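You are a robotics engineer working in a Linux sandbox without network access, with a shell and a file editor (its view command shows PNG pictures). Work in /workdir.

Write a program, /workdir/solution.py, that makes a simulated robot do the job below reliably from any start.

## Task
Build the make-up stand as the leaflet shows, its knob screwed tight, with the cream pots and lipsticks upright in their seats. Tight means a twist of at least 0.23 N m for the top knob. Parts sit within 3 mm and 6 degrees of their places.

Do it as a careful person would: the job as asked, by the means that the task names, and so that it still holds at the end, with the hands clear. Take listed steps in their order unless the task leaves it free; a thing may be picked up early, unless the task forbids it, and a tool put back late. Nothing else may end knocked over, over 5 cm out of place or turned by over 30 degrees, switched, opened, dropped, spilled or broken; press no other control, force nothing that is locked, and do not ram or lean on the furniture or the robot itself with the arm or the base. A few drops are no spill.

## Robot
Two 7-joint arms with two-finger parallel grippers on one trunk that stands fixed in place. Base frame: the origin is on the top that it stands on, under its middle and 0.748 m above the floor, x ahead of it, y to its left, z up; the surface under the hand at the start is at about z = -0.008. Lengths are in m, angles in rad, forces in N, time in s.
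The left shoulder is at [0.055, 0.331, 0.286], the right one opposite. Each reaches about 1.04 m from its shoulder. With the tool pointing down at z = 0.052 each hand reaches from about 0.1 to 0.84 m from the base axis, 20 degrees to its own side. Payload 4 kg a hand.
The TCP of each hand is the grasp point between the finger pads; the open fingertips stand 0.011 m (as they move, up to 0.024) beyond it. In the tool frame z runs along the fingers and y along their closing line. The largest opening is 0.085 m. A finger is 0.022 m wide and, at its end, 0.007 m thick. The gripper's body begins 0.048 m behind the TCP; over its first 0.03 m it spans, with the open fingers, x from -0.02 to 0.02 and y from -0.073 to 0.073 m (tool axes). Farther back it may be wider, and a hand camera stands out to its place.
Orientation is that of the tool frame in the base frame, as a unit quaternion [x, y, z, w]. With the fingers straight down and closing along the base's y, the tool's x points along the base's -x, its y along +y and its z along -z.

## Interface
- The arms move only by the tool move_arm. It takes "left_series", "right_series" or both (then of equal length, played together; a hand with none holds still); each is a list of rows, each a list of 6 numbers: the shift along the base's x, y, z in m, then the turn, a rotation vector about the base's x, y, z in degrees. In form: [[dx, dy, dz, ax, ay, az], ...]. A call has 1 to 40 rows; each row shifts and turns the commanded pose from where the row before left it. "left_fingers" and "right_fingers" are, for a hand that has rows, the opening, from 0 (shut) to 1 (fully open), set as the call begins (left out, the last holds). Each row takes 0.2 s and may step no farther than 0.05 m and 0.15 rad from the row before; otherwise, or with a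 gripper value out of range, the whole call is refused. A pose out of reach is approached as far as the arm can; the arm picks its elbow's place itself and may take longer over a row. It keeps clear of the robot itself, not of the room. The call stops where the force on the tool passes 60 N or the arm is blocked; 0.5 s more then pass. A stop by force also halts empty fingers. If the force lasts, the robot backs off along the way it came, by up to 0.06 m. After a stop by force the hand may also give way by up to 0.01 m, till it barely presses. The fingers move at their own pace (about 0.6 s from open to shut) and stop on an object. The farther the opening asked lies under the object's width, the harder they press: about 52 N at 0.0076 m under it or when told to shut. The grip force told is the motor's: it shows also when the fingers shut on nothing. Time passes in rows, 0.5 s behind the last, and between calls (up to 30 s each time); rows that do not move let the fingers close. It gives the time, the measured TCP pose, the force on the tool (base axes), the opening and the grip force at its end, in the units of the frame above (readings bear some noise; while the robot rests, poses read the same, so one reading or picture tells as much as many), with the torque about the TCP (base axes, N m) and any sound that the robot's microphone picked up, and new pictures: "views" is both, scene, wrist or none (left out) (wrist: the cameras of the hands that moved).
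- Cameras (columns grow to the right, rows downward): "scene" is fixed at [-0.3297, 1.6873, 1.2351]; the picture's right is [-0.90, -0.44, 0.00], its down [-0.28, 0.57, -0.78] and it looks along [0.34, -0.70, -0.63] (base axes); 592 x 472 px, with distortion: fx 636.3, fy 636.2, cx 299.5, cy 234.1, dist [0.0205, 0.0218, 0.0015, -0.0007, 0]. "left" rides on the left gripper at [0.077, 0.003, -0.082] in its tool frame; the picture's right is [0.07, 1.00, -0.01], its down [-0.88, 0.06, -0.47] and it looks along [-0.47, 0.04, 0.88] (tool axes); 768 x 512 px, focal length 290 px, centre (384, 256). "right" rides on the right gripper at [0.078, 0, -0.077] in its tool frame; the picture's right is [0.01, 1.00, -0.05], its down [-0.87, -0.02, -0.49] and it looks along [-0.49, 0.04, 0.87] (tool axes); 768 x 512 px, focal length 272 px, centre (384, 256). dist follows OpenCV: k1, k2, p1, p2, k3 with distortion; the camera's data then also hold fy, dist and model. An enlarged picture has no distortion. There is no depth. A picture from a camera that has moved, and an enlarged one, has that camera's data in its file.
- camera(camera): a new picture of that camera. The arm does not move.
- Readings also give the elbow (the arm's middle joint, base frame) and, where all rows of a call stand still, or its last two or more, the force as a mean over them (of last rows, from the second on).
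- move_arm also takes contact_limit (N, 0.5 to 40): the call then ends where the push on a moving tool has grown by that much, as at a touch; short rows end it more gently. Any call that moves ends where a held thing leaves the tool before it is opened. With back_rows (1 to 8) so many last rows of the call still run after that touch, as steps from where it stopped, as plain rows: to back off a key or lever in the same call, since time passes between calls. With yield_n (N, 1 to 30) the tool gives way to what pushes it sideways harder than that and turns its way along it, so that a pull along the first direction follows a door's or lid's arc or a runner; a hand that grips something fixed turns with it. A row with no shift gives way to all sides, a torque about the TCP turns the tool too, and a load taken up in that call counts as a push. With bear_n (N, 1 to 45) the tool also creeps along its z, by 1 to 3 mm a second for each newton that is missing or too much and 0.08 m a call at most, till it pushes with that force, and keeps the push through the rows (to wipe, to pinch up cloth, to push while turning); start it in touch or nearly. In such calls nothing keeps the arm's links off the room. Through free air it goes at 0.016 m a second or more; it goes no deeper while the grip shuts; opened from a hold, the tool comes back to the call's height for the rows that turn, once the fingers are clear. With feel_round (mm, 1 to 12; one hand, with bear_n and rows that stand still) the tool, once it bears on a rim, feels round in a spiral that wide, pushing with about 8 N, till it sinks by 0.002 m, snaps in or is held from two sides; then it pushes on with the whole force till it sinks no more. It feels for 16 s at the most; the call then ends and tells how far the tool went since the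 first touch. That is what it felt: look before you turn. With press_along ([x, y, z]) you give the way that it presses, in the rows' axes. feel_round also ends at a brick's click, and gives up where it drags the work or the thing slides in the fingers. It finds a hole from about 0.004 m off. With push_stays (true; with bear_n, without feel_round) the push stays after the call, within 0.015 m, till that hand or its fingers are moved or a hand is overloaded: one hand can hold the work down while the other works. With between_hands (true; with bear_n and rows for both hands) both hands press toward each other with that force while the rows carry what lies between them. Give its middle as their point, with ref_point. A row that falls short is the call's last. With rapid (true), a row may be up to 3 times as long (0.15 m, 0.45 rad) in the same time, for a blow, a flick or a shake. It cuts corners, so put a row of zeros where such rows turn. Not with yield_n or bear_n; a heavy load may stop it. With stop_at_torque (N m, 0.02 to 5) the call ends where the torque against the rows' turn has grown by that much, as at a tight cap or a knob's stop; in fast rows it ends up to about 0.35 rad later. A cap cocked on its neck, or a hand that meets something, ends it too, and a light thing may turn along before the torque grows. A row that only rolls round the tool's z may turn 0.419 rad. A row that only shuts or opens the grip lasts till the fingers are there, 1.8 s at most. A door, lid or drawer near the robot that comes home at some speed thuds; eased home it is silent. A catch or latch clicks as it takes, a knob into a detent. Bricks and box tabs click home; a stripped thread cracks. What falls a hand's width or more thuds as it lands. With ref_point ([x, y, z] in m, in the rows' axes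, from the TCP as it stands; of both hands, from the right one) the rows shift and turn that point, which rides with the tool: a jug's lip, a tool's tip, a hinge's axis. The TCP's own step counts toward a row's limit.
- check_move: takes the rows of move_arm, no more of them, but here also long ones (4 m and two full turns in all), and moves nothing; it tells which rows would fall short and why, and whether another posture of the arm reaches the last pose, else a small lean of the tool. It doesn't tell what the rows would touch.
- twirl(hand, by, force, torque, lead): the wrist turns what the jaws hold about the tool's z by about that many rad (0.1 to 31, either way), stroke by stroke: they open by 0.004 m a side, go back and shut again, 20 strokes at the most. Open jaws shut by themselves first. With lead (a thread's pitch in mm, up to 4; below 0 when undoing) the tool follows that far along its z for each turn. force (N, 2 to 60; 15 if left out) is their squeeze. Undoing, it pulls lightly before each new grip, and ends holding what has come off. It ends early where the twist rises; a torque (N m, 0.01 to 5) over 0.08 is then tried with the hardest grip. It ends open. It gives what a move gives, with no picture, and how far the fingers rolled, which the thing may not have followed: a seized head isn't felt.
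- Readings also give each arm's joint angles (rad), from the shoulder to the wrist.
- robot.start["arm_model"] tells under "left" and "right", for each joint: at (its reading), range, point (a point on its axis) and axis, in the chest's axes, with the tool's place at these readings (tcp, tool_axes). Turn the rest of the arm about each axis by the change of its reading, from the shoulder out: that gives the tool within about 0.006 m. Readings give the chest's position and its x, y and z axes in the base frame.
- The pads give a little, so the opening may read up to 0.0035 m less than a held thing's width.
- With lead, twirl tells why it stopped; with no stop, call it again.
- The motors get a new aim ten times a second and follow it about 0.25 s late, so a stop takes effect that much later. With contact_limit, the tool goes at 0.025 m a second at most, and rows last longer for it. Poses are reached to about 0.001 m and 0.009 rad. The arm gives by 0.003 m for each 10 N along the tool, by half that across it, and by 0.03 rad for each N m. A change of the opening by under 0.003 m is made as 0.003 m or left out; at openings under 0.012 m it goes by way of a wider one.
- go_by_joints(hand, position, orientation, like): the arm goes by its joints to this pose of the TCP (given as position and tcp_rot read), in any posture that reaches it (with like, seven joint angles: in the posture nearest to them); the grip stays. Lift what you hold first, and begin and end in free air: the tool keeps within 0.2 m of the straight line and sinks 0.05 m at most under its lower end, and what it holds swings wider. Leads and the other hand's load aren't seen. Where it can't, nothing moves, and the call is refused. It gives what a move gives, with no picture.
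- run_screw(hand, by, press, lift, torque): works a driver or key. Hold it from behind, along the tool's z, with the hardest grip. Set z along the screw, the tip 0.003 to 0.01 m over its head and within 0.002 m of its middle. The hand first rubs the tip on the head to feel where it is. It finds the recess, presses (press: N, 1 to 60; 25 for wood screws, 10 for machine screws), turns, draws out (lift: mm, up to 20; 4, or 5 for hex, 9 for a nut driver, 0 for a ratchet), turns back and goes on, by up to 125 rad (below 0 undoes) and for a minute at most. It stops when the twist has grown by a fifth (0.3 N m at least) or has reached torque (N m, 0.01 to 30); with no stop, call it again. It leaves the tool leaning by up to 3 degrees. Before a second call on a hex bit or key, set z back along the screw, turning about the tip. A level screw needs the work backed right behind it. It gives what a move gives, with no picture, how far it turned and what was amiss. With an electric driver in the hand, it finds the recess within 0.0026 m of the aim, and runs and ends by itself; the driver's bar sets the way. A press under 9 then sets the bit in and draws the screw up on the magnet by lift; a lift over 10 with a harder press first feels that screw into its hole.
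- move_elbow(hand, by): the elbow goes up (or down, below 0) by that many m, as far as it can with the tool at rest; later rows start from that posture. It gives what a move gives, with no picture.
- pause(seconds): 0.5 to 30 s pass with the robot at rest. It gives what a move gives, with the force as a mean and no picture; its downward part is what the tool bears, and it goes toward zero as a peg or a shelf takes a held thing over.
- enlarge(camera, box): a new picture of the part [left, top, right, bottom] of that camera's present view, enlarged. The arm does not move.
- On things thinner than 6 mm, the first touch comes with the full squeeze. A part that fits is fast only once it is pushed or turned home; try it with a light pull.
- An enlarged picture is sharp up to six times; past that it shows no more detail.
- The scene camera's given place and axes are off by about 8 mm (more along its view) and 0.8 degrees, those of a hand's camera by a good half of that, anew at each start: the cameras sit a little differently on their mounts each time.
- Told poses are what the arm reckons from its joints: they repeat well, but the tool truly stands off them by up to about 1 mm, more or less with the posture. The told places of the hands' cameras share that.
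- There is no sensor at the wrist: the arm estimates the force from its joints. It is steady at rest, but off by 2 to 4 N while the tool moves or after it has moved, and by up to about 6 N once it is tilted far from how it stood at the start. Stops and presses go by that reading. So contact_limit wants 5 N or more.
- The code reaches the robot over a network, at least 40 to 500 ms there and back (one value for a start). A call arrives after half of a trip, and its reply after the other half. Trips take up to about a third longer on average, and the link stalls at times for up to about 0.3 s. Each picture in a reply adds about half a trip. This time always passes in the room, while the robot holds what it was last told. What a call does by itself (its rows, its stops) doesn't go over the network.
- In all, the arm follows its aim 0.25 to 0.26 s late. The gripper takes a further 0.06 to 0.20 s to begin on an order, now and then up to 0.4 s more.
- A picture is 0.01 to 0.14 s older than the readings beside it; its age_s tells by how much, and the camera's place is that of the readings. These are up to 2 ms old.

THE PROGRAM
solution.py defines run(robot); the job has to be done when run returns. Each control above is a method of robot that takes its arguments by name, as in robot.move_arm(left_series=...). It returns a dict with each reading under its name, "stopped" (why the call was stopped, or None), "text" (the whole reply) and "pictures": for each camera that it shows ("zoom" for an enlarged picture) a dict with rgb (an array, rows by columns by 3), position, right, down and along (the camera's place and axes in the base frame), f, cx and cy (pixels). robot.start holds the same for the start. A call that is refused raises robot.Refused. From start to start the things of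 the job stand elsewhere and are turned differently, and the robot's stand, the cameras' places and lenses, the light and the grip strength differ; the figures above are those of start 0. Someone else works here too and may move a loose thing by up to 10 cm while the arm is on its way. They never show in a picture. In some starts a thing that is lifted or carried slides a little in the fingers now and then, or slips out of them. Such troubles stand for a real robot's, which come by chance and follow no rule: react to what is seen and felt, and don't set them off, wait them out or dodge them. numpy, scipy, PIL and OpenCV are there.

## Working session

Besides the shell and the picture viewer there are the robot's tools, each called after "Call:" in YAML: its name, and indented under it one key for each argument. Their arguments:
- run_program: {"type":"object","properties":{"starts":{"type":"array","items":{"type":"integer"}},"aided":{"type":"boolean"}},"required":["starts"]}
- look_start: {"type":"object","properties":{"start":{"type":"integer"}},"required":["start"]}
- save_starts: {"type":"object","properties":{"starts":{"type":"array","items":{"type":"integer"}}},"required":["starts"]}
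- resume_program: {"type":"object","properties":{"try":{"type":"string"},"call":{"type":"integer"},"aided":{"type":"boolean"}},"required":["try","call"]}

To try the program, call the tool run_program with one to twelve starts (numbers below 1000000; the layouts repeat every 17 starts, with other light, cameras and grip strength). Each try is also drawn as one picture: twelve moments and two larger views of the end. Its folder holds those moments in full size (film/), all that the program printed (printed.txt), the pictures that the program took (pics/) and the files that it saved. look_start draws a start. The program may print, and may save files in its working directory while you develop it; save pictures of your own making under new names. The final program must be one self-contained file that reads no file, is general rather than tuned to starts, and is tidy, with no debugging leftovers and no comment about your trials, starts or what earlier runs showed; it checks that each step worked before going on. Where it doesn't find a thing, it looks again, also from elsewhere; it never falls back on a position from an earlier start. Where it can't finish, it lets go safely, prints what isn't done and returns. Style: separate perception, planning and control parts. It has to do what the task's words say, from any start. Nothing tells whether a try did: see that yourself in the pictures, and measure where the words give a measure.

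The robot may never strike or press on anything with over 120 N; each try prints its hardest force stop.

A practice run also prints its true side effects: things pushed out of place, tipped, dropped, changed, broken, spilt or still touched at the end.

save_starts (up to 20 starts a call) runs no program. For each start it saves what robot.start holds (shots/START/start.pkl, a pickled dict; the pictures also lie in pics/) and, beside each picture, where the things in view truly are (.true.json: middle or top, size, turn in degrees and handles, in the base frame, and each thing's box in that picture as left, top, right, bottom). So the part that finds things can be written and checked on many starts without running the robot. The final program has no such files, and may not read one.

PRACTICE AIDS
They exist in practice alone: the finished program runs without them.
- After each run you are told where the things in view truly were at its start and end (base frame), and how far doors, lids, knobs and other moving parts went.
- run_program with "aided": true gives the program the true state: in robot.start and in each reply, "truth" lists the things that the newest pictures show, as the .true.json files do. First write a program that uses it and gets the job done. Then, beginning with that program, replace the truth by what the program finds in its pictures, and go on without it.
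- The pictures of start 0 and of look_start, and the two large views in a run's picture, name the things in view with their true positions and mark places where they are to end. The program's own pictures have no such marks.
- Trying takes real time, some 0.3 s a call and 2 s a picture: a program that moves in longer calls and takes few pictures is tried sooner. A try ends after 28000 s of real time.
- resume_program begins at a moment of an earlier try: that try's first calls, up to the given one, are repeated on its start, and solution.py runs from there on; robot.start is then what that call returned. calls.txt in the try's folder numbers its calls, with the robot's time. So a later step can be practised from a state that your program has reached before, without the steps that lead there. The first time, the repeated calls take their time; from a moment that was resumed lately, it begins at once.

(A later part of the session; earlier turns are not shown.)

```bash
cd /workdir && cat src/j_scout.py src/e_scene.py src/dd_close.py
```

```text
# =====================================================================================
# Control: getting about and looking
# =====================================================================================

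class Scout:
    """Moves the arms through free room, and keeps the scene up to date with what their cameras show."""

    def __init__(self, robot):
        self.arms = [Arm(robot, "left"), Arm(robot, "right")]
        self.planner = Planner(self.arms)
        self.scene = None
        self.overviews = []  # (arm, view), for the present or next search
        self.alarms = []  # where parts have seemed to be gone
        self.middle = np.mean([arm.pose[:3, 3] for arm in self.arms], axis=0)
        self.free = [point + 0.16 * heading(turn) for arm in self.arms for turn in np.arange(12) * 30 * DEG
                     for point in (arm.kinematics.shoulder, arm.pose[:3, 3])]

    @property
    def loads(self):
        return [arm.load for arm in self.arms if arm.load]

    def go(self, options, opening=None, make_way=True, wary=False):
        """Takes the first of the options to which a route is free, and returns it. An empty hand takes the opening there.

        If it is wary, it looks at what is below before it goes down from the route.
        """
        for option in options[:12]:
            arm, other = option.arm, self.planner.other(option.arm)
            if make_way:
                self.rest(other)
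            balls = arm.balls() if opening is None else np.vstack([arm.balls(), hand_balls(opening)])
            reach = self.planner.reach(arm, self.planner.space(self.scene), balls, other.joints)
            route = reach.route(arm.joints, option.joints, arm.rest)
            if route:
                arm.travel(route)
                if gap(arm.pose, option.tool)[0] > 0.01:
                    if wary:
                        self.check_below(arm)
                    arm.move(option.tool)
                if opening is not None and not arm.load and abs(arm.width - opening) > 3 * MM:
                    arm.open_to(opening)
                return option
            note("no route", arm.name, arm.joints, option.joints)  #dev
        raise NoRoute("no arm can get to where it is needed")

    def check_below(self, arm):
        """Makes sure that the loose parts below and round a hand are where they were. So is the foot as long as it is bare."""
        view, scene = arm.wide_view(), self.scene
        fixtures = Space(scene.room, [], self.planner.trunk)
        for thing in scene.loose + scene.built() * (len(scene.filled) == 1):
            if norm((thing.middle - arm.pose[:3, 3])[:2]) > 0.25 or any(norm(thing.middle - alarm) < 0.01 for alarm in self.alarms):
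                continue
            sight = np.linspace(view.eye, thing.middle, 20)
            others = [other for other in scene.things() if norm(other.middle - thing.middle) > MM and
                      norm(sight - other.middle).min() < other.shape.bound + thing.shape.bound]
            if fixtures.clearance(sight[:16], 0.015) > 0 and is_gone(thing, view, others):
                self.alarms.append(thing.middle)
                shot("gone", view, thing)  #dev
                scene.stand_sure &= thing in scene.loose
                scene.lose([thing])
                raise Trouble(f"a {thing.kind} is no longer where it was")

    def rest(self, arm):
        if np.abs(arm.joints - arm.rest).max() > 0.1:
            self.go([Option(0, arm, arm.kinematics.forward(arm.rest[None])[0][0], arm.rest)], make_way=False)
            arm.rest = arm.joints

    def shift(self, arm, shifts):
        """Moves the tool by the first of the shifts that is free, and tells whether there was one."""
        reach = self.planner.reach(arm, self.planner.space(self.scene), arm.balls(), self.planner.other(arm).joints)
        for shift in shifts:
            if reach.straight(arm.joints, shift, 0.01) is not None:
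                arm.move(shifted(arm.pose, shift))
                return True
        return False

    def explore(self):
        """Maps the table and calibrates both cameras."""
        self.overviews = []
        if not self.scene:
            for arm in self.arms:
                arm.rise_to(0.44, LOOKING_WIDTH)
            self.overviews = [(arm, view) for arm in self.arms for view in arm.overview()]
            self._rebuild_scene(1.0, -0.005)
        discs, done = {}, 0
        while True:
            for _, view in self.overviews[done:]:
                discs.update({disc.kind: (disc, scale, view.eye) for disc, scale in discs_in(view, self.scene.room.level)
                              if view.enlarged or disc.kind not in discs})
            done = len(self.overviews)
            note("discs", [(kind, disc.pose[:3, 3], scale) for kind, (disc, scale, _) in discs.items()])  #dev
            if len(discs) == len(DISC_RADII) or not self._look_down([self.middle], 0.7):
                break
        if not any("tier" in kind for kind in discs):
            raise Trouble("the tiers are nowhere to be seen")
        calibration = Calibration(np.median([scale for _, scale, _ in discs.values()]))
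        for arm in sorted(self.arms, key=lambda arm: -effort(arm.joints, arm.rest)):
            self.scene.lose([disc for disc in self.scene.loose if disc.kind in discs])
            for disc, scale, eye in discs.values():
                self.scene.take_in(disc.at(shifted(disc.pose, (disc.middle - eye) * (calibration.scale / scale - 1))))
            self._calibrate(arm, [disc for disc in self.scene.loose if disc.kind in discs and "tier" in disc.kind], calibration)
        self._rebuild_scene(calibration.scale, calibration.level)

    def _rebuild_scene(self, scale, level):
        """Begins the scene anew from the overviews, with the cameras as they are known now."""
        room = Room(level, self.free)
        for arm in self.arms:
            views = [view for owner, view in self.overviews if owner is arm]
            arm.palette = Palette(list(zip(views[::2], views[1::2])), level) if views else arm.palette
            for view in views:
                view.camera, view.masks = view.told @ arm.correction, arm.palette.masks(view)
                room.carve(view)
        for start, _, radius in self.planner.trunk:
            room.explain(Solid(radius, 0, 0, pose(start)).corners)
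        self.scene = Scene(room, scale)
        self._choose_rests()

    def _choose_rests(self):
        space = self.planner.space(self.scene)
        for arm in self.arms:
            arm.rest = next((option.joints for option in self.planner.rests(arm, space)), arm.rest)

    def _look_down(self, interest, radius, inset=0.13):
        """Takes an overview from a new spot near those of interest, and tells whether there was one."""
        for options in self.planner.overviews(self.scene, interest, [view.eye[:2] for _, view in self.overviews], radius, inset):
            try:
                arm = self.go(options[:3], LOOKING_WIDTH).arm
            except NoRoute:
                continue
            for view in arm.overview():
                self.scene.room.carve(view)
                self.overviews.append((arm, view))
            return True
        return False

    def look_round(self, things):
        """Makes sure how much room there is next to the things. Where it seems too little for a grip, it looks from all sides."""
        scene = self.scene
        with contextlib.suppress(Trouble):
            while self._look_down(list(scene.room.vantage_points(things)), 0.06):
                pass
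            self.overviews = []
            for _ in range(7):
                things = [thing for thing in things if not self.planner.grippable(scene, thing)]
                ring = [thing.middle + 0.24 * heading(turn * 60 * DEG) for thing in things for turn in range(6)]
                if not self._look_down(ring, 0.2, inset=0.04):
                    break
        self.overviews = []
        self._choose_rests()

    def _calibrate(self, arm, tiers, calibration):
        """Looks at a tier from several sides to learn how the camera sits on the hand."""
        space = self.planner.space(self.scene)
        tier, options = max(((tier, self.planner.looks(space, tier.middle, (-30, 0, 35), (0.19, 0.32), [arm])) for tier in tiers),
                            key=lambda choice: len(choice[1]))
        options = [options[index] for index in
                   calibration.most_telling([option.tool @ arm.mount for option in options], tier.middle, 7)]
        calibration.begin(arm.name, tier)

        def took_in(view, screws):
            view.camera = view.told @ arm.correction
            expected = Thing(tier.kind, kit_shapes(calibration.scale)[tier.kind], calibration.targets[arm.name])
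            starts = [each.at(raised(each.pose, up * MM)) for each in turned(expected, (-2, 0, 2)) for up in range(-14, 15, 7)]
            fit = Fit(expected, [view], [0.01] * 3 + [0.03] * 3, start=slide(starts, view, (), 0.018).pose)
            shot("cal", view, expected, fit)  #dev
            if fit.quality > 0.7:
                calibration.add(arm.name, view, fit.pose, screws)
                for each in self.arms:
                    each.correction = calibration.corrections.get(each.name, each.correction)
            return fit.quality > 0.7

        doubtful = []
        for option in sorted(options, key=lambda option: option.joints[6] * -np.sign(arm.joints[6])):
            with contextlib.suppress(NoRoute):
                self.go([option], LOOKING_WIDTH)
                sight = arm.look(tier.at(calibration.targets[arm.name]).corners, 0.02), arm.kinematics.screws(arm.joints)
                doubtful += [] if took_in(*sight) else [sight]
        for sight in doubtful:
            took_in(*sight)
        good = len(calibration.sightings[arm.name])
        note("calibrated", arm.name, good, calibration.misses, calibration.scale, calibration.level, difference(arm.correction, pose()) * 1e3)  #dev
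        if good < 5 or calibration.misses[arm.name] > 2.5:
            raise Trouble(f"the views of the {arm.name} camera do not agree")

    def search(self):
        """Finds the parts that are missing from the scene, beginning where they were last seen."""
        scene = self.scene
        if scene.filled and not scene.stand_sure:
            with contextlib.suppress(Trouble):  # what is missing may cover it
                self.find_stand()
        survey = Survey(scene.shapes, scene.room.level, scene.missing(self.loads), scene.things())
        last_seen = [thing for thing in scene.last_seen if thing.kind in survey.wanted][-3:]
        near = [thing.middle for thing in last_seen] or [self.middle]
        survey.single += last_seen + [scene.part_at(place).at(scene.goal(place)) for place in scene.open_places()
                                      if scene.filled and place.kind in survey.wanted]
        for looks in range(40):
            for _, view in self.overviews[len(survey.views):]:
                survey.add(view)
            (aside, hints), lacking = survey.open_questions(), survey.lacking(0.7 if looks < (10 if last_seen else 30) else 0.52)
            hints = [hint for hint in hints if norm(np.array(near) - hint).min() < 0.6]
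            note("search", len(survey.views), dict(lacking), len(aside), len(hints))  #dev
            if not (self._look_down(aside, 0.1) or self._look_down(hints, 0.1) or (lacking and self._look_down(near, 0.65))):
                break
        for thing in survey.parts(0.52):
            scene.take_in(scene.settled(thing))
            note("found", thing.kind, thing.middle, "yaw %.0f tilt %.1f" % (yaw_of(thing.pose) / DEG, tilt_of(thing.pose) / DEG), [round(q, 2) for q, t in survey.sightings if t is thing])  #dev
        self.overviews = []
        if not last_seen:
            self.look_round(scene.loose)
        keep("scene", self) if not last_seen else None  #dev

    def find_stand(self):
        """Finds from above where the stand is and how it is turned."""
        scene = self.scene
        anchors, before = scene.anchors(scene.knob_place), scene.stand
        for distance in (0.3, 0.16, 0.16):
            top = apply(scene.stand, UP * scene.post.entry)
            options = self.planner.looks(self.planner.space(scene), top, [0], [distance], self.arms)
            arm = self.go(sorted(options, key=lambda option: bool(option.arm.load)), LOOKING_WIDTH).arm
            disc, others = scene.part_at(anchors[0]), scene.built(but=anchors[0]) + scene.loose
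            view = arm.wide_view()
            if is_gone(disc, view, others):
                shifts = np.mgrid[-0.1:0.1:6j, -0.1:0.1:6j, :1].reshape(3, -1).T
                moved = slide([disc.at(shifted(disc.pose, shift)) for shift in shifts], view, others, 0.02)
                scene.stand = moved.pose @ inverse(anchors[0].frame)
            elif distance < 0.2:
                break
        for anchor in anchors:
            if not scene.sight_stand(anchor, anchor, arm.look(scene.telling_corners(anchor)), range(-45, 45, 3)):
                scene.stand = before if anchor is anchors[0] else scene.stand
                raise Trouble("the stand is not to be seen")


# =====================================================================================
# Perception: what is known of the work place
# =====================================================================================

class Place:
    """Where a part belongs, in the foot's frame, and on which part.

    entry is how far above that it meets the stand first; proud is how far above that it rests until screwed down.
    """

    def __init__(self, kind, frame, carrier=None, entry=0.0, proud=0.0):
        self.kind, self.frame, self.carrier, self.entry, self.proud = kind, frame, carrier, entry, proud


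def leaflet_steps(shapes, u):
    """The places that each step of the leaflet fills."""
    foot = Place("foot", pose())

    def on_post(kind, height, proud=0.0):
        return Place(kind, pose(UP * height * u), foot, (STUD_TOP - height) * u, proud * u)

    def on_tier(kind, tier, frames, entry):
        return [Place(kind, tier.frame @ frame, tier, (entry - TIER_FLOOR) * u) for frame in frames]

    large, small = on_post("large tier", FOOT_TOP), on_post("small tier", FOOT_TOP + HUB_TOP + SLEEVE_TOP)
    return [[foot], [large],
            on_tier("long divider", large, shapes["large tier"].slots, HUB_TOP),
            on_tier("pot", large, shapes["large tier"].seats, 11.5),
            [on_post("sleeve", FOOT_TOP + HUB_TOP)], [small],
            on_tier("short divider", small, shapes["small tier"].slots, HUB_TOP),
            [on_post("knob", FOOT_TOP + 2 * HUB_TOP + SLEEVE_TOP, proud=7.0)],
            on_tier("lipstick", small, shapes["small tier"].seats, 19.5)]


class Scene:
    """The room, the loose parts, and the stand with the places on it that are filled."""

    def __init__(self, room, scale):
        self.room, self.unit, self.shapes = room, scale * MM, kit_shapes(scale)
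        self.steps = leaflet_steps(self.shapes, self.unit)
        self.places = [place for step in self.steps for place in step]
        self.knob_place = next(place for place in self.places if place.proud)
        self.loose, self.racks, self.filled, self.last_seen = [], [], [], []
        self.post = Place("post", pose(), entry=STUD_TOP * self.unit)
        self.stand, self.post_yaw, self.stand_sure = pose(), 0.0, False

    def part_at(self, place):
        return Thing(place.kind, self.shapes[place.kind], self.stand @ place.frame)

    def goal(self, place):
        return raised(self.part_at(place).pose, place.proud)

    def sits_well(self, thing, place):
        """Whether a thing is at its place. It cannot be deeper than that, however it may seem."""
        goal = thing.at(self.goal(place))
        off = np.maximum(thing.middle - goal.middle, [-1, -1, -1.5 * MM])
        return norm(off) < 3 * MM and abs(thing.middle[2] - goal.middle[2]) < 4 * MM and \
            any(gap(thing.pose, like)[1] < 6 * DEG for like in goal.pose @ like_turns(thing.shape.symmetry or 180))

    def open_places(self):
        """What is still to be filled of the first step that is not done."""
        return next(filter(None, ([place for place in step if place not in self.filled] for step in self.steps)), [])

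    def built(self, but=None):
        return [self.part_at(place) for place in self.filled if place is not but]

    def things(self):
        return self.loose + self.racks + self.built()

    def near(self, thing):
        """The other things that may hide some of a thing."""
        return [other for other in self.things() if other is not thing and
                norm(other.middle - thing.middle) < other.shape.bound + thing.shape.bound + 0.1]

    def stock(self, kind):
        return [thing for thing in self.loose if thing.kind == kind]

    def missing(self, loads):
        """How many parts of each kind are neither built in, nor held, nor known to be somewhere."""
        return Counter(place.kind for place in self.places if place not in self.filled) - \
            Counter(thing.kind for thing in self.loose + loads)

    def take_in(self, thing):
        """Adds a part. The rack under a divider is of the table's colour, so it is assumed rather than seen."""
        for place in self.open_places() if self.filled else []:
            if place.kind == thing.kind and self.sits_well(thing, place):
                return self.filled.append(place)
        self.loose.append(thing)
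        self.room.explain(thing.corners)
        if "divider" in thing.kind and not thing.tipped and not self.filled:
            thing.pose = raised(thing.pose, max(self.room.level + 4 * MM - thing.pose[2, 3], 0))
            self.racks.append(Thing("rack", self.shapes["rack"], upright(*thing.middle[:2], self.room.level, yaw_of(thing.pose))))
            self.room.explain(self.racks[-1].corners)

    def lose(self, things):
        self.loose = [thing for thing in self.loose if thing not in things]
        self.last_seen += things

    def settled(self, thing):
        """The thing resting squarely on the table, if it seems to. A divider does so only on its face."""
        axes = thing.pose[:3, :3]
        if norm(axes[2] - axes[2].round()) > 10 * DEG or ("divider" in thing.kind and abs(axes[2, 1]) < 0.5):
            return thing
        axes = rot(np.cross(axes @ axes[2].round(), UP)) @ axes
        resting = thing.at(pose((*thing.middle[:2], self.room.level)) @ thing.shape.resting(axes))
        return resting if thing.middle[2] < resting.middle[2] + 5 * MM else thing

    def anchors(self, place):
        """The built parts that tell where a place is: its tier, or else the topmost disc and the post."""
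        if place.carrier.kind != "foot":
            return [place.carrier]
        return [[other for other in self.filled if other.kind in DISC_RADII][-1]] + [self.post] * (self.knob_place not in self.filled)

    def telling_corners(self, anchor):
        """The corners of as much of a built part as needs to be seen."""
        corners = self.part_at(anchor).corners
        return corners[corners[:, 2] > self.stand[2, 3] + 0.1] if anchor is self.post else corners

    def sight_stand(self, anchor, place, view, turns=None, least=0.55):
        """Moves the stand to where a view shows a built part, most exactly at a place. Tells whether it shows it.

        turns are angles by which it may have turned. The post shows its turn only from straight above.
        """
        part, turnable = self.part_at(anchor), "tier" in anchor.kind or (anchor is self.post and turns)
        others = self.built(but=self.places[0] if anchor is self.post else anchor) + self.loose
        doubt, reach = [0.003, 0.003, 0.001, 0.004, 0.004], 6 * MM
        if anchor is self.post:
            part, doubt, reach = part.at(upright(*part.pose[:3, 3], self.post_yaw)), [0.001, 0.001, 0.0001, 0.0005, 0.0005], 3 * MM
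        start = slide(turned(part, (turns or (-3, 0, 3)) if turnable else [0]), view, others, reach)
        fit = Fit(start, [view], [*doubt, 0.05 if turnable else 0.0005], others, reach / 2, spacing=fine_spacing(part))
        shot("stand", view, part, fit, others)  #dev
        if fit.quality > least:
            frame, point = fit.pose @ inverse(anchor.frame), place.frame[:3, 3] + UP * place.entry
            self.stand = upright(*apply(frame, point), yaw_of(frame)) @ pose(-point)
            self.post_yaw = yaw_of(frame) if anchor is self.post else self.post_yaw
        self.stand_sure = fit.quality > least or (anchor is self.post and (not turns or fit.count < 40))
        return self.stand_sure

    def supposing(self, **changes):
        other = copy.copy(self)
        vars(other).update(changes)
        return other


# =====================================================================================
# Perception: parts from close by
# =====================================================================================

def presence(thing, view, others):
    """The share of a thing's unhidden spots that show its colour, or 1 if too few are in sight to tell."""
    patch = thing.shape.patch
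    points = apply(thing.pose, np.vstack([patch.mean(0) + share * (patch[::len(patch) // 30 + 1] - patch.mean(0)) for share in (0.4, 0.8)]))
    seen = in_sight(points, view, others)
    mask = cv2.dilate(view.masks[thing.shape.colour], np.ones((5, 5), np.uint8))
    return sample(mask, view.project(points[seen])).mean() if seen.mean() > 0.3 else 1.0


def bears_out(fit, thing, view, others, least):
    """Whether a fit shows that the thing is there: by most of its edges, or by a least share of them and its colour."""
    return fit.quality > 0.8 or (fit.quality > least and presence(thing.at(fit.pose), view, others) > 0.3)


def is_gone(thing, view, others):
    """Whether a view shows that a thing is not where it was."""
    small = thing.shape.radius < 0.06
    if small and presence(thing, view, others) > 0.15:
        return False
    fits = (Fit(slide([thing], view, others, reach), [view], loose_doubt(thing, 0.003), others, 3 * MM, spacing=2 * fine_spacing(thing))
            for reach in (MM, 6 * MM))
    return all(fit.quality < 0.6 if small else fit.count > 120 and fit.quality < 0.4 for fit in fits)


def refound(thing, views, others, first):
    """A loose thing as close views show it, or None if it is not there. Later views only shift it on its level."""
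    turns = [0] if not thing.shape.symmetry else range(-42, 43, 3) if first and thing.kind in ("foot", "sleeve") else (-3, 0, 3)
    doubt = loose_doubt(thing, 0.003) if first else [0.002, 0.002, 0.0002, 0.002, 0.002, 0.05]
    starts = [slide(turned(thing, turns), views[-1], others, 6 * MM)]
    if first and "divider" in thing.kind:
        starts = itertools.chain(starts, other_stances(starts[0], views, others))
    fit = best_of(Fit(start, views, doubt, others, spacing=fine_spacing(thing)) for start in starts)
    shot("find", views[-1], thing, fit, others)  #dev
    return thing.at(fit.pose) if bears_out(fit, thing, views[-1], others, 0.5 if thing.shape.symmetry else 0.35) else None


def other_stances(divider, views, others):
    """Ways in which a divider may sit that look much alike from afar: leaning, raised, shifted or turned over."""
    axes = divider.pose[:3, :3]
    square = rot(np.cross(axes @ axes[2].round(), UP)) @ axes if norm(axes[2] - axes[2].round()) < 20 * DEG else axes
    for lean, flip in itertools.product((0, -9, 9, -4.5, 4.5), (UPRIGHT, ON_HEAD)):
        stance = divider.at(pose(divider.middle, square @ rot_x(lean * DEG) @ flip) @ pose(-UP * divider.shape.height / 2))
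        for view, plane in [(views[-1], np.eye(3, 2)), (views[0], stance.pose[:3, :3:2])] * 2:
            stance = slide([stance], view, others, 7 * MM, plane)
        yield stance


def fine_spacing(thing):
    return 1.5 * MM if thing.shape.radius > 0.06 else 0.8 * MM


def grip_axes(tool):
    """Axes of which the second is the fingers' closing line and the third points upward."""
    level = unit(np.cross(tool[:3, 1], UP))
    return np.c_[level, tool[:3, 1], np.cross(level, tool[:3, 1])]


def steady_in_grip(thing, view, others, tool):
    """The fit of a thing that sits between the fingers about as it is thought to."""
    fit = Fit(thing, [view], [0.0007, 0.0007, 0.0002, 0.01, 0.008, 0.01], others, 2 * MM, grip_axes(tool), spacing=fine_spacing(thing))
    shot("held", view, thing, fit, others)  #dev
    return fit


def slid_in_grip(thing, view, others, tool):
    """The fit of a thing that may have slid and swung between the fingers. A tier may also droop, and turn as its rim slides."""
    axes, turns, doubt, reach = grip_axes(tool), [0], [0.003, 0.0003, 0.003, 0.004, 0.1, 0.004], 2 * MM
    if "tier" in thing.kind:
        turns, doubt, reach = [0, -4, 4, -8, 8], [0.003, 0.001, 0.003, 0.05, 0.1, 0.05], 4 * MM
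    swings = tool @ np.array([pose(axes=rot_y(angle * DEG)) for angle in range(-20, 21, 4)]) @ inverse(tool)
    fit = best_of(Fit(slide([thing.at(frame) for frame in swings @ start.pose], view, others, 0.012, axes[:, ::2]),
                      [view], doubt, others, reach, axes, spacing=fine_spacing(thing)) for start in turned(thing, turns))
    shot("slid", view, thing, fit, others)  #dev
    return fit


def as_left(thing, views, others):
    """A thing that has just been let go as close views show it, or None if it is not there."""
    for start in (thing, slide([thing.at(raised(thing.pose, up * MM)) for up in range(0, 25, 4)], views[0], others, 6 * MM)):
        fit = Fit(start, views, [0.001] * 3 + [0.03] * 3, others, 2.5 * MM, spacing=fine_spacing(thing))
        shot("left", views[0], thing, fit, others)  #dev
        if bears_out(fit, thing, views[0], others, 0.6 if thing.shape.symmetry else 0.45):
            return thing.at(fit.pose)
    return None
```

```bash
cd /workdir && cat src/b_shapes.py
```

```text
# =====================================================================================
# Shapes of the kit and of the hand
# =====================================================================================

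class Solid:
    """An upright box or cylinder, perhaps with a bore of the same form and with rounded edges."""

    def __init__(self, half, bottom, top, frame=None, bore=0.0, fillet=0.0):
        self.round = np.isscalar(half)
        self.half = np.array([half, half] if self.round else half, float)
        self.bottom, self.top, self.bore, self.fillet = bottom, top, bore, fillet
        self.frame = np.eye(4) if frame is None else frame
        self.corners = apply(self.frame, self._corners())

    def loop(self, height, half=None, count=64):
        """The outline at a height, anticlockwise, in the frame of the thing."""
        half = self.half if half is None else half
        angles = np.linspace(0, 2 * math.pi, count + 1)
        flat = np.c_[np.cos(angles), np.sin(angles)] if self.round else \
            np.array([[1, 1], [-1, 1], [-1, -1], [1, -1], [1, 1]])
        return apply(self.frame, np.c_[flat * half, np.full(len(flat), height)])

    def _corners(self):
        """Points whose convex hull is the solid."""
        count, rings = 64 if self.round else 16 if self.fillet else 4, []
        outward = np.array([heading(turn)[:2] for turn in (np.arange(count) + 0.5) * 2 * math.pi / count])
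        core = (outward if self.round else np.sign(outward)) * (self.half - self.fillet)
        for angle in np.linspace(0, math.pi / 2, 5 if self.fillet else 1):
            flat, drop = core + outward * self.fillet * math.cos(angle), self.fillet * (1 - math.sin(angle))
            rings += [np.c_[flat, np.full(count, height)] for height in (self.top - drop, self.bottom + drop)]
        return np.vstack(rings)

    def distance(self, points):
        """Signed distance of points that are given in the frame of the thing."""
        local = apply(inverse(self.frame), points)
        flat = norm(local[..., :2])[..., None] if self.round else np.abs(local[..., :2])
        side = flat - self.half[:flat.shape[-1]]
        if self.bore:
            side = np.maximum(side, self.bore - flat.max(-1, keepdims=True))
        over = np.concatenate([side, np.maximum(local[..., 2:] - self.top, self.bottom - local[..., 2:])], axis=-1)
        return norm(np.maximum(over, 0)) + np.minimum(over.max(-1), 0)

    def crossing(self, points, eye):
        """How far the lines from the points to the eye run through the solid."""
        back = inverse(self.frame)
        start = apply(back, points)
        ray = apply(back, eye) - start + 1e-12
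        low, high = np.sort((np.array([[self.bottom], [self.top]]) - start[:, 2]) / ray[:, 2], axis=0)
        low, high = np.maximum(low, 0), np.minimum(high, 1)

        def inside(half):
            if self.round:
                a, b = (ray[:, :2] ** 2).sum(1), (ray[:, :2] * start[:, :2]).sum(1)
                root = np.sqrt(np.maximum(b ** 2 - a * ((start[:, :2] ** 2).sum(1) - half[0] ** 2), 0))
                enter, leave = (-b - root) / a, (-b + root) / a
            else:
                first, second = (-half - start[:, :2]) / ray[:, :2], (half - start[:, :2]) / ray[:, :2]
                enter, leave = np.minimum(first, second).max(1), np.maximum(first, second).min(1)
            return np.maximum(np.minimum(leave, high) - np.maximum(enter, low), 0)

        return (inside(self.half) - (inside(np.full(2, self.bore)) if self.bore else 0)) * norm(ray)


OUTLINE, BRIGHT_INSIDE, CREASE = range(3)
UPRIGHT, ON_SIDE, ON_FACE, ON_HEAD = np.eye(3), rot_y(math.pi / 2), rot_x(math.pi / 2), rot_y(math.pi)


class Shape:
    """A part with its origin in the middle of its underside.

    outlined are the solids whose silhouettes show. lines are (points, style) of further edges, with
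    the top face on their left. patch are the corners of what shows its colour. symmetry is the number
    of like places round z, 0 for a round part. tipped are the turns in which it may come to lie.
    flip turns it over such that its patch stays.
    """

    def __init__(self, colour, symmetry, outlined, others=(), lines=(), patch=None, tipped=()):
        self.colour, self.symmetry = colour, symmetry
        self.outlined, self.solids, self.lines = list(outlined), [*outlined, *others], list(lines)
        self.corners = np.vstack([solid.corners for solid in self.solids])
        self.patch = self.solids[0].corners if patch is None else patch
        self.height = self.corners[:, 2].max()
        self.radius = norm(self.corners[:, :2]).max()
        self.half = self.corners[:, :2].max(0)
        self.bound = norm(self.corners - UP * self.height / 2).max()
        inside = np.mgrid[-0.8:0.8:7j, -0.8:0.8:7j, 0.05:0.9:6j].reshape(3, -1).T * [*self.half, self.height]
        self.core = inside[self.distance(inside) < 0]
        self.tinted_from = 0.0 if patch is None else patch[:, 2].min()
        self.flip = pose(UP * (self.patch[:, 2].min() + self.patch[:, 2].max()), ON_HEAD)
        self.rests = [self.resting(axes) for axes in (UPRIGHT, *tipped)]

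    def resting(self, axes):
        """Its pose when it has these axes and rests on the middle of a level."""
        return pose(-axes[:, 2] * [1, 1, 0] * self.height / 2 - UP * (self.corners @ axes[2]).min(), axes)

    def distance(self, points):
        return np.min([solid.distance(points) for solid in self.solids], axis=0)


# Sizes in mm that several parts share.
FOOT_TOP, POST_TOP, STUD_TOP = 17.0, 150.0, 166.7
TIER_FLOOR, TIER_WALL, HUB_HALF, HUB_TOP, BORE_HALF, SLEEVE_TOP = 4.0, 3.1, 12.9, 30.0, 7.5, 75.0
DISC_RADII = {"large tier": 100.0, "small tier": 75.0, "foot": 75.0}


def tier_shape(u, radius, rim_top, seat_at, seat_bore, seat_top):
    """A tier, with the poses of what stands in its slots and seats."""
    inside, slot_half, guide = radius - TIER_WALL, 2.47, 2.85
    quarters = np.arange(4) * math.pi / 2
    seats = [pose(heading(turn + math.pi / 4) * seat_at * u, rot_z(turn + math.pi / 4)) for turn in quarters]
    tubes = [Solid(radius * u, 0, rim_top * u, bore=inside * u),
             Solid((HUB_HALF * u, HUB_HALF * u), 0, HUB_TOP * u, bore=BORE_HALF * u),
             *(Solid((seat_bore + 2.9) * u, 0, seat_top * u, seat, seat_bore * u) for seat in seats)]
    guides = []
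    for turn, side, middle in itertools.product(quarters, (-1, 1), (HUB_HALF + 4.8, inside - 4.8)):
        frame = upright(0, 0, 0, turn) @ pose((middle * u, side * (slot_half + guide / 2) * u, 0))
        guides.append(Solid((4.8 * u, guide / 2 * u), 0, (rim_top - 0.55) * u, frame))
    lines = [solid.loop(solid.top) for solid in tubes]
    lines += [solid.loop(solid.top, solid.bore)[::-1] for solid in tubes]
    lines += [solid.loop(solid.top)[i:i + 2] for solid in guides for i in (0, 2)]
    shape = Shape("white", 4, [], [*tubes, *guides, Solid(radius * u, 0, TIER_FLOOR * u)],
                  [(line, BRIGHT_INSIDE) for line in lines])
    shape.seats = [raised(seat, TIER_FLOOR * u) for seat in seats]
    shape.slots = [upright(0, 0, TIER_FLOOR * u, turn) @ pose(((HUB_HALF + inside) / 2 * u, 0, 0)) for turn in quarters]
    return shape


def post_shape(u):
    bar = Solid((6.9 * u, 6.9 * u), (FOOT_TOP - 1) * u, POST_TOP * u, fillet=1.2 * u)
    stud = Solid(3.97 * u, (POST_TOP - 5) * u, STUD_TOP * u, fillet=0.85 * u)
    return Shape("gold", 4, [bar, stud], lines=[(stud.loop(stud.top, 3.1 * u), BRIGHT_INSIDE)])


def foot_shape(u):
    post = post_shape(u)
    return Shape("white or gold", 4, [Solid(DISC_RADII["foot"] * u, 0, FOOT_TOP * u, fillet=2 * u), *post.solids], lines=post.lines)


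def divider_shape(u, half, height):
    thick, corner = 1.92, 9.7
    plate = Solid((half * u, thick * u), 0, height * u)
    bend = np.linspace(0, math.pi / 2, 7)
    side = np.r_[[[half, 0]], np.c_[half - corner * (1 - np.cos(bend)), height - corner * (1 - np.sin(bend))]]
    plate.corners = np.array([[x * i, thick * j, z] for x, z in side for i in (-1, 1) for j in (-1, 1)]) * u
    top = plate.loop(plate.top, plate.half - [corner * u, 0])
    return Shape("pink", 2, [plate], lines=[(top[i:i + 2], CREASE) for i in (0, 2)], tipped=[ON_FACE])


def sleeve_shape(u):
    tube = Solid((10.9 * u, 10.9 * u), 0, SLEEVE_TOP * u, bore=BORE_HALF * u)
    return Shape("pink", 4, [tube], lines=[(tube.loop(tube.top, tube.bore)[::-1], BRIGHT_INSIDE)], tipped=[ON_SIDE])


def pot_shape(u):
    jar, band = Solid(21 * u, 0, 38 * u, fillet=2.2 * u), Solid(21.2 * u, 25.3 * u, 27.9 * u)
    return Shape("teal", 0, [jar], [band], [(band.loop(height), OUTLINE) for height in (band.bottom, band.top)],
                 patch=Solid(21.2 * u, 20 * u, jar.top).corners, tipped=[ON_SIDE])


def lipstick_shape(u):
    case, cap = Solid(9.95 * u, 0, 72 * u, fillet=1.7 * u), Solid(9.95 * u, 24.4 * u, 72 * u)
    return Shape("red", 0, [case], lines=[(cap.loop(cap.bottom), OUTLINE), (cap.loop(cap.top, 9.1 * u), CREASE)],
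                 patch=cap.corners, tipped=[ON_SIDE])


def knob_shape(u):
    return Shape("gold", 0, [Solid(15.65 * u, 17.1 * u, 33.1 * u, fillet=3 * u), Solid(10.4 * u, 0, 21 * u)],
                 tipped=[ON_SIDE, ON_HEAD])


def kit_shapes(scale):
    """The parts' shapes. Their sizes above are in mm, and scale is how much larger this kit is."""
    u = scale * MM
    return {"foot": foot_shape(u), "post": post_shape(u),
            "large tier": tier_shape(u, DISC_RADII["large tier"], rim_top=21.6, seat_at=57.95, seat_bore=21.95, seat_top=11.45),
            "small tier": tier_shape(u, DISC_RADII["small tier"], rim_top=19.6, seat_at=47, seat_bore=10.75, seat_top=19.5),
            "long divider": divider_shape(u, half=41.25, height=41.8),
            "short divider": divider_shape(u, half=28.9, height=34),
            "sleeve": sleeve_shape(u), "pot": pot_shape(u), "lipstick": lipstick_shape(u), "knob": knob_shape(u),
            "rack": Shape("table", 2, [Solid((23 * u, 24 * u), 0, 16 * u)])}


class Thing:
    """A part at a pose."""

    def __init__(self, kind, shape, frame):
        self.kind, self.shape, self.pose = kind, shape, frame

    @property
    def middle(self):
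        return apply(self.pose, UP * self.shape.height / 2)

    @property
    def corners(self):
        return apply(self.pose, self.shape.corners)

    @property
    def tipped(self):
        return tilt_of(self.pose) > 20 * DEG

    def at(self, frame):
        return Thing(self.kind, self.shape, frame)

    def distance(self, points):
        return self.shape.distance(apply(inverse(self.pose), points))

    def hides(self, points, eye, owners=None):
        """Which points it hides from the eye. A point is not hidden by the solid that owns it."""
        hidden = np.zeros(len(points), bool)
        if not passes(points, eye, self.middle, self.shape.bound).any():
            return hidden
        back = inverse(self.pose)
        points, eye = apply(back, points), apply(back, eye)
        for index, solid in enumerate(self.shape.solids):
            hidden |= (solid.crossing(points, eye) > 0.8 * MM) & (owners != index)
        return hidden


def turned(thing, degrees):
    """The thing turned round the vertical through its middle by each of some angles."""
    return [thing.at(pose(thing.middle, rot_z(turn * DEG)) @ shifted(thing.pose, -thing.middle)) for turn in degrees]


def like_turns(symmetry):
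    """The turns round z that leave a part looking the same."""
    count = symmetry or 24
    return np.array([upright(0, 0, 0, 2 * math.pi * i / count) for i in range(count)])


def finger_reach(width):
    """How far the fingertips stand beyond the TCP at an opening."""
    return math.sqrt(0.0575 ** 2 - (width / 2 - 0.0057) ** 2) - 0.033


@functools.lru_cache(64)
def hand_shape(width, pad=0.0):
    """What a hand's camera sees of the gripper at an opening, in the tool's frame and thickened by pad."""
    def block(half_x, inner, outer, back, front, side, lean=0.0):
        frame = pose((0, side * (inner + outer) / 2, (back + front) / 2), rot_x(side * lean))
        half_z = (front - back) / 2 / math.cos(lean) + pad
        return Solid((half_x + pad, (outer - inner) / 2 + pad), -half_z, half_z, frame)

    half, tip = width / 2, finger_reach(width)
    solids = [Solid(0.038 + pad, -0.14, -0.1), block(0.02, -0.042, 0.042, -0.1, -0.06, 1),
              block(0.017, -0.022, 0.022, -0.07, -0.047, 1)]
    for side in (-1, 1):
        solids += [block(0.011, half, half + 0.007, tip - 0.0375, tip, side),
                   block(0.008, half + 0.003, half + 0.013, tip - 0.04, tip - 0.006, side),
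                   block(0.014, half + 0.003, half + 0.031, tip - 0.057, tip - 0.037, side)]
        lean = math.atan2(0.0057 - half, tip + 0.033)
        solids += [block(0.0195, half / 2 + 0.003, half / 2 + 0.017, -0.078, tip - 0.038, side, lean),
                   block(0.014, half / 2 + 0.017, half / 2 + 0.05, -0.085, tip - 0.05, side, lean + 0.45)]
    return Shape("black", 1, [], solids)


def packed(low, high, radius):
    """Balls, as rows of x, y, z and radius, that cover a box."""
    low, high = np.sort([low, high], axis=0)
    inset = np.minimum(0.8 * radius, (high - low) / 2)
    rows = [np.linspace(a, b, math.ceil((b - a) / (1.2 * radius) - 1e-6) + 1) for a, b in zip(low + inset, high - inset)]
    return np.array([(*centre, radius) for centre in itertools.product(*rows)])


@functools.lru_cache(64)
def hand_balls(width):
    """The hand at an opening, with its camera, the camera's line of sight and the wrist, as balls in the tool's frame."""
    half, tip = width / 2, finger_reach(width)
    links = 0.062 + 0.33 * half
    finger = np.vstack([packed((-0.011, half, tip - 0.007), (0.011, half + 0.007, tip), 0.004),
                        packed((-0.011, half, tip - 0.04), (0.011, half + 0.013, tip - 0.006), 0.007),
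                        packed((-0.014, half + 0.003, tip - 0.06), (0.014, half + 0.031, tip - 0.037), 0.013),
                        packed((-0.02, 0.022, -0.08), (0.02, links, tip - 0.056), 0.018)])
    return np.vstack([finger, finger * [1, -1, 1, 1],
                      packed((-0.02, -0.022, -0.07), (0.02, 0.022, -0.048), 0.014),
                      packed((-0.02, -0.045, -0.1), (0.02, 0.045, -0.065), 0.025),
                      packed((-0.055, -0.017, -0.119), (-0.031, 0.017, -0.082), 0.015),
                      packed((0.065, -0.021, -0.114), (0.098, 0.021, -0.083), 0.016),
                      packed((0.03, -0.045, -0.163), (0.082, 0.045, -0.12), 0.027),
                      np.linspace((0.035, 0, -0.032, 0.006), (0.063, 0, -0.066, 0.008), 4),
                      [(0, 0, z, radius) for z, radius in zip(np.linspace(-0.125, -0.31, 6), np.linspace(0.044, 0.06, 6))]])


def thing_balls(thing):
    """Balls that cover a thing."""
    shape = thing.shape
    radius = max(min(*shape.half, shape.height / 2, 0.015), 0.006) * 1.25
    balls = packed((*-shape.half, 0), (*shape.half, shape.height), radius)
    balls = balls[shape.distance(balls[:, :3]) < radius]
    return np.c_[apply(thing.pose, balls[:, :3]), balls[:, 3]]
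```

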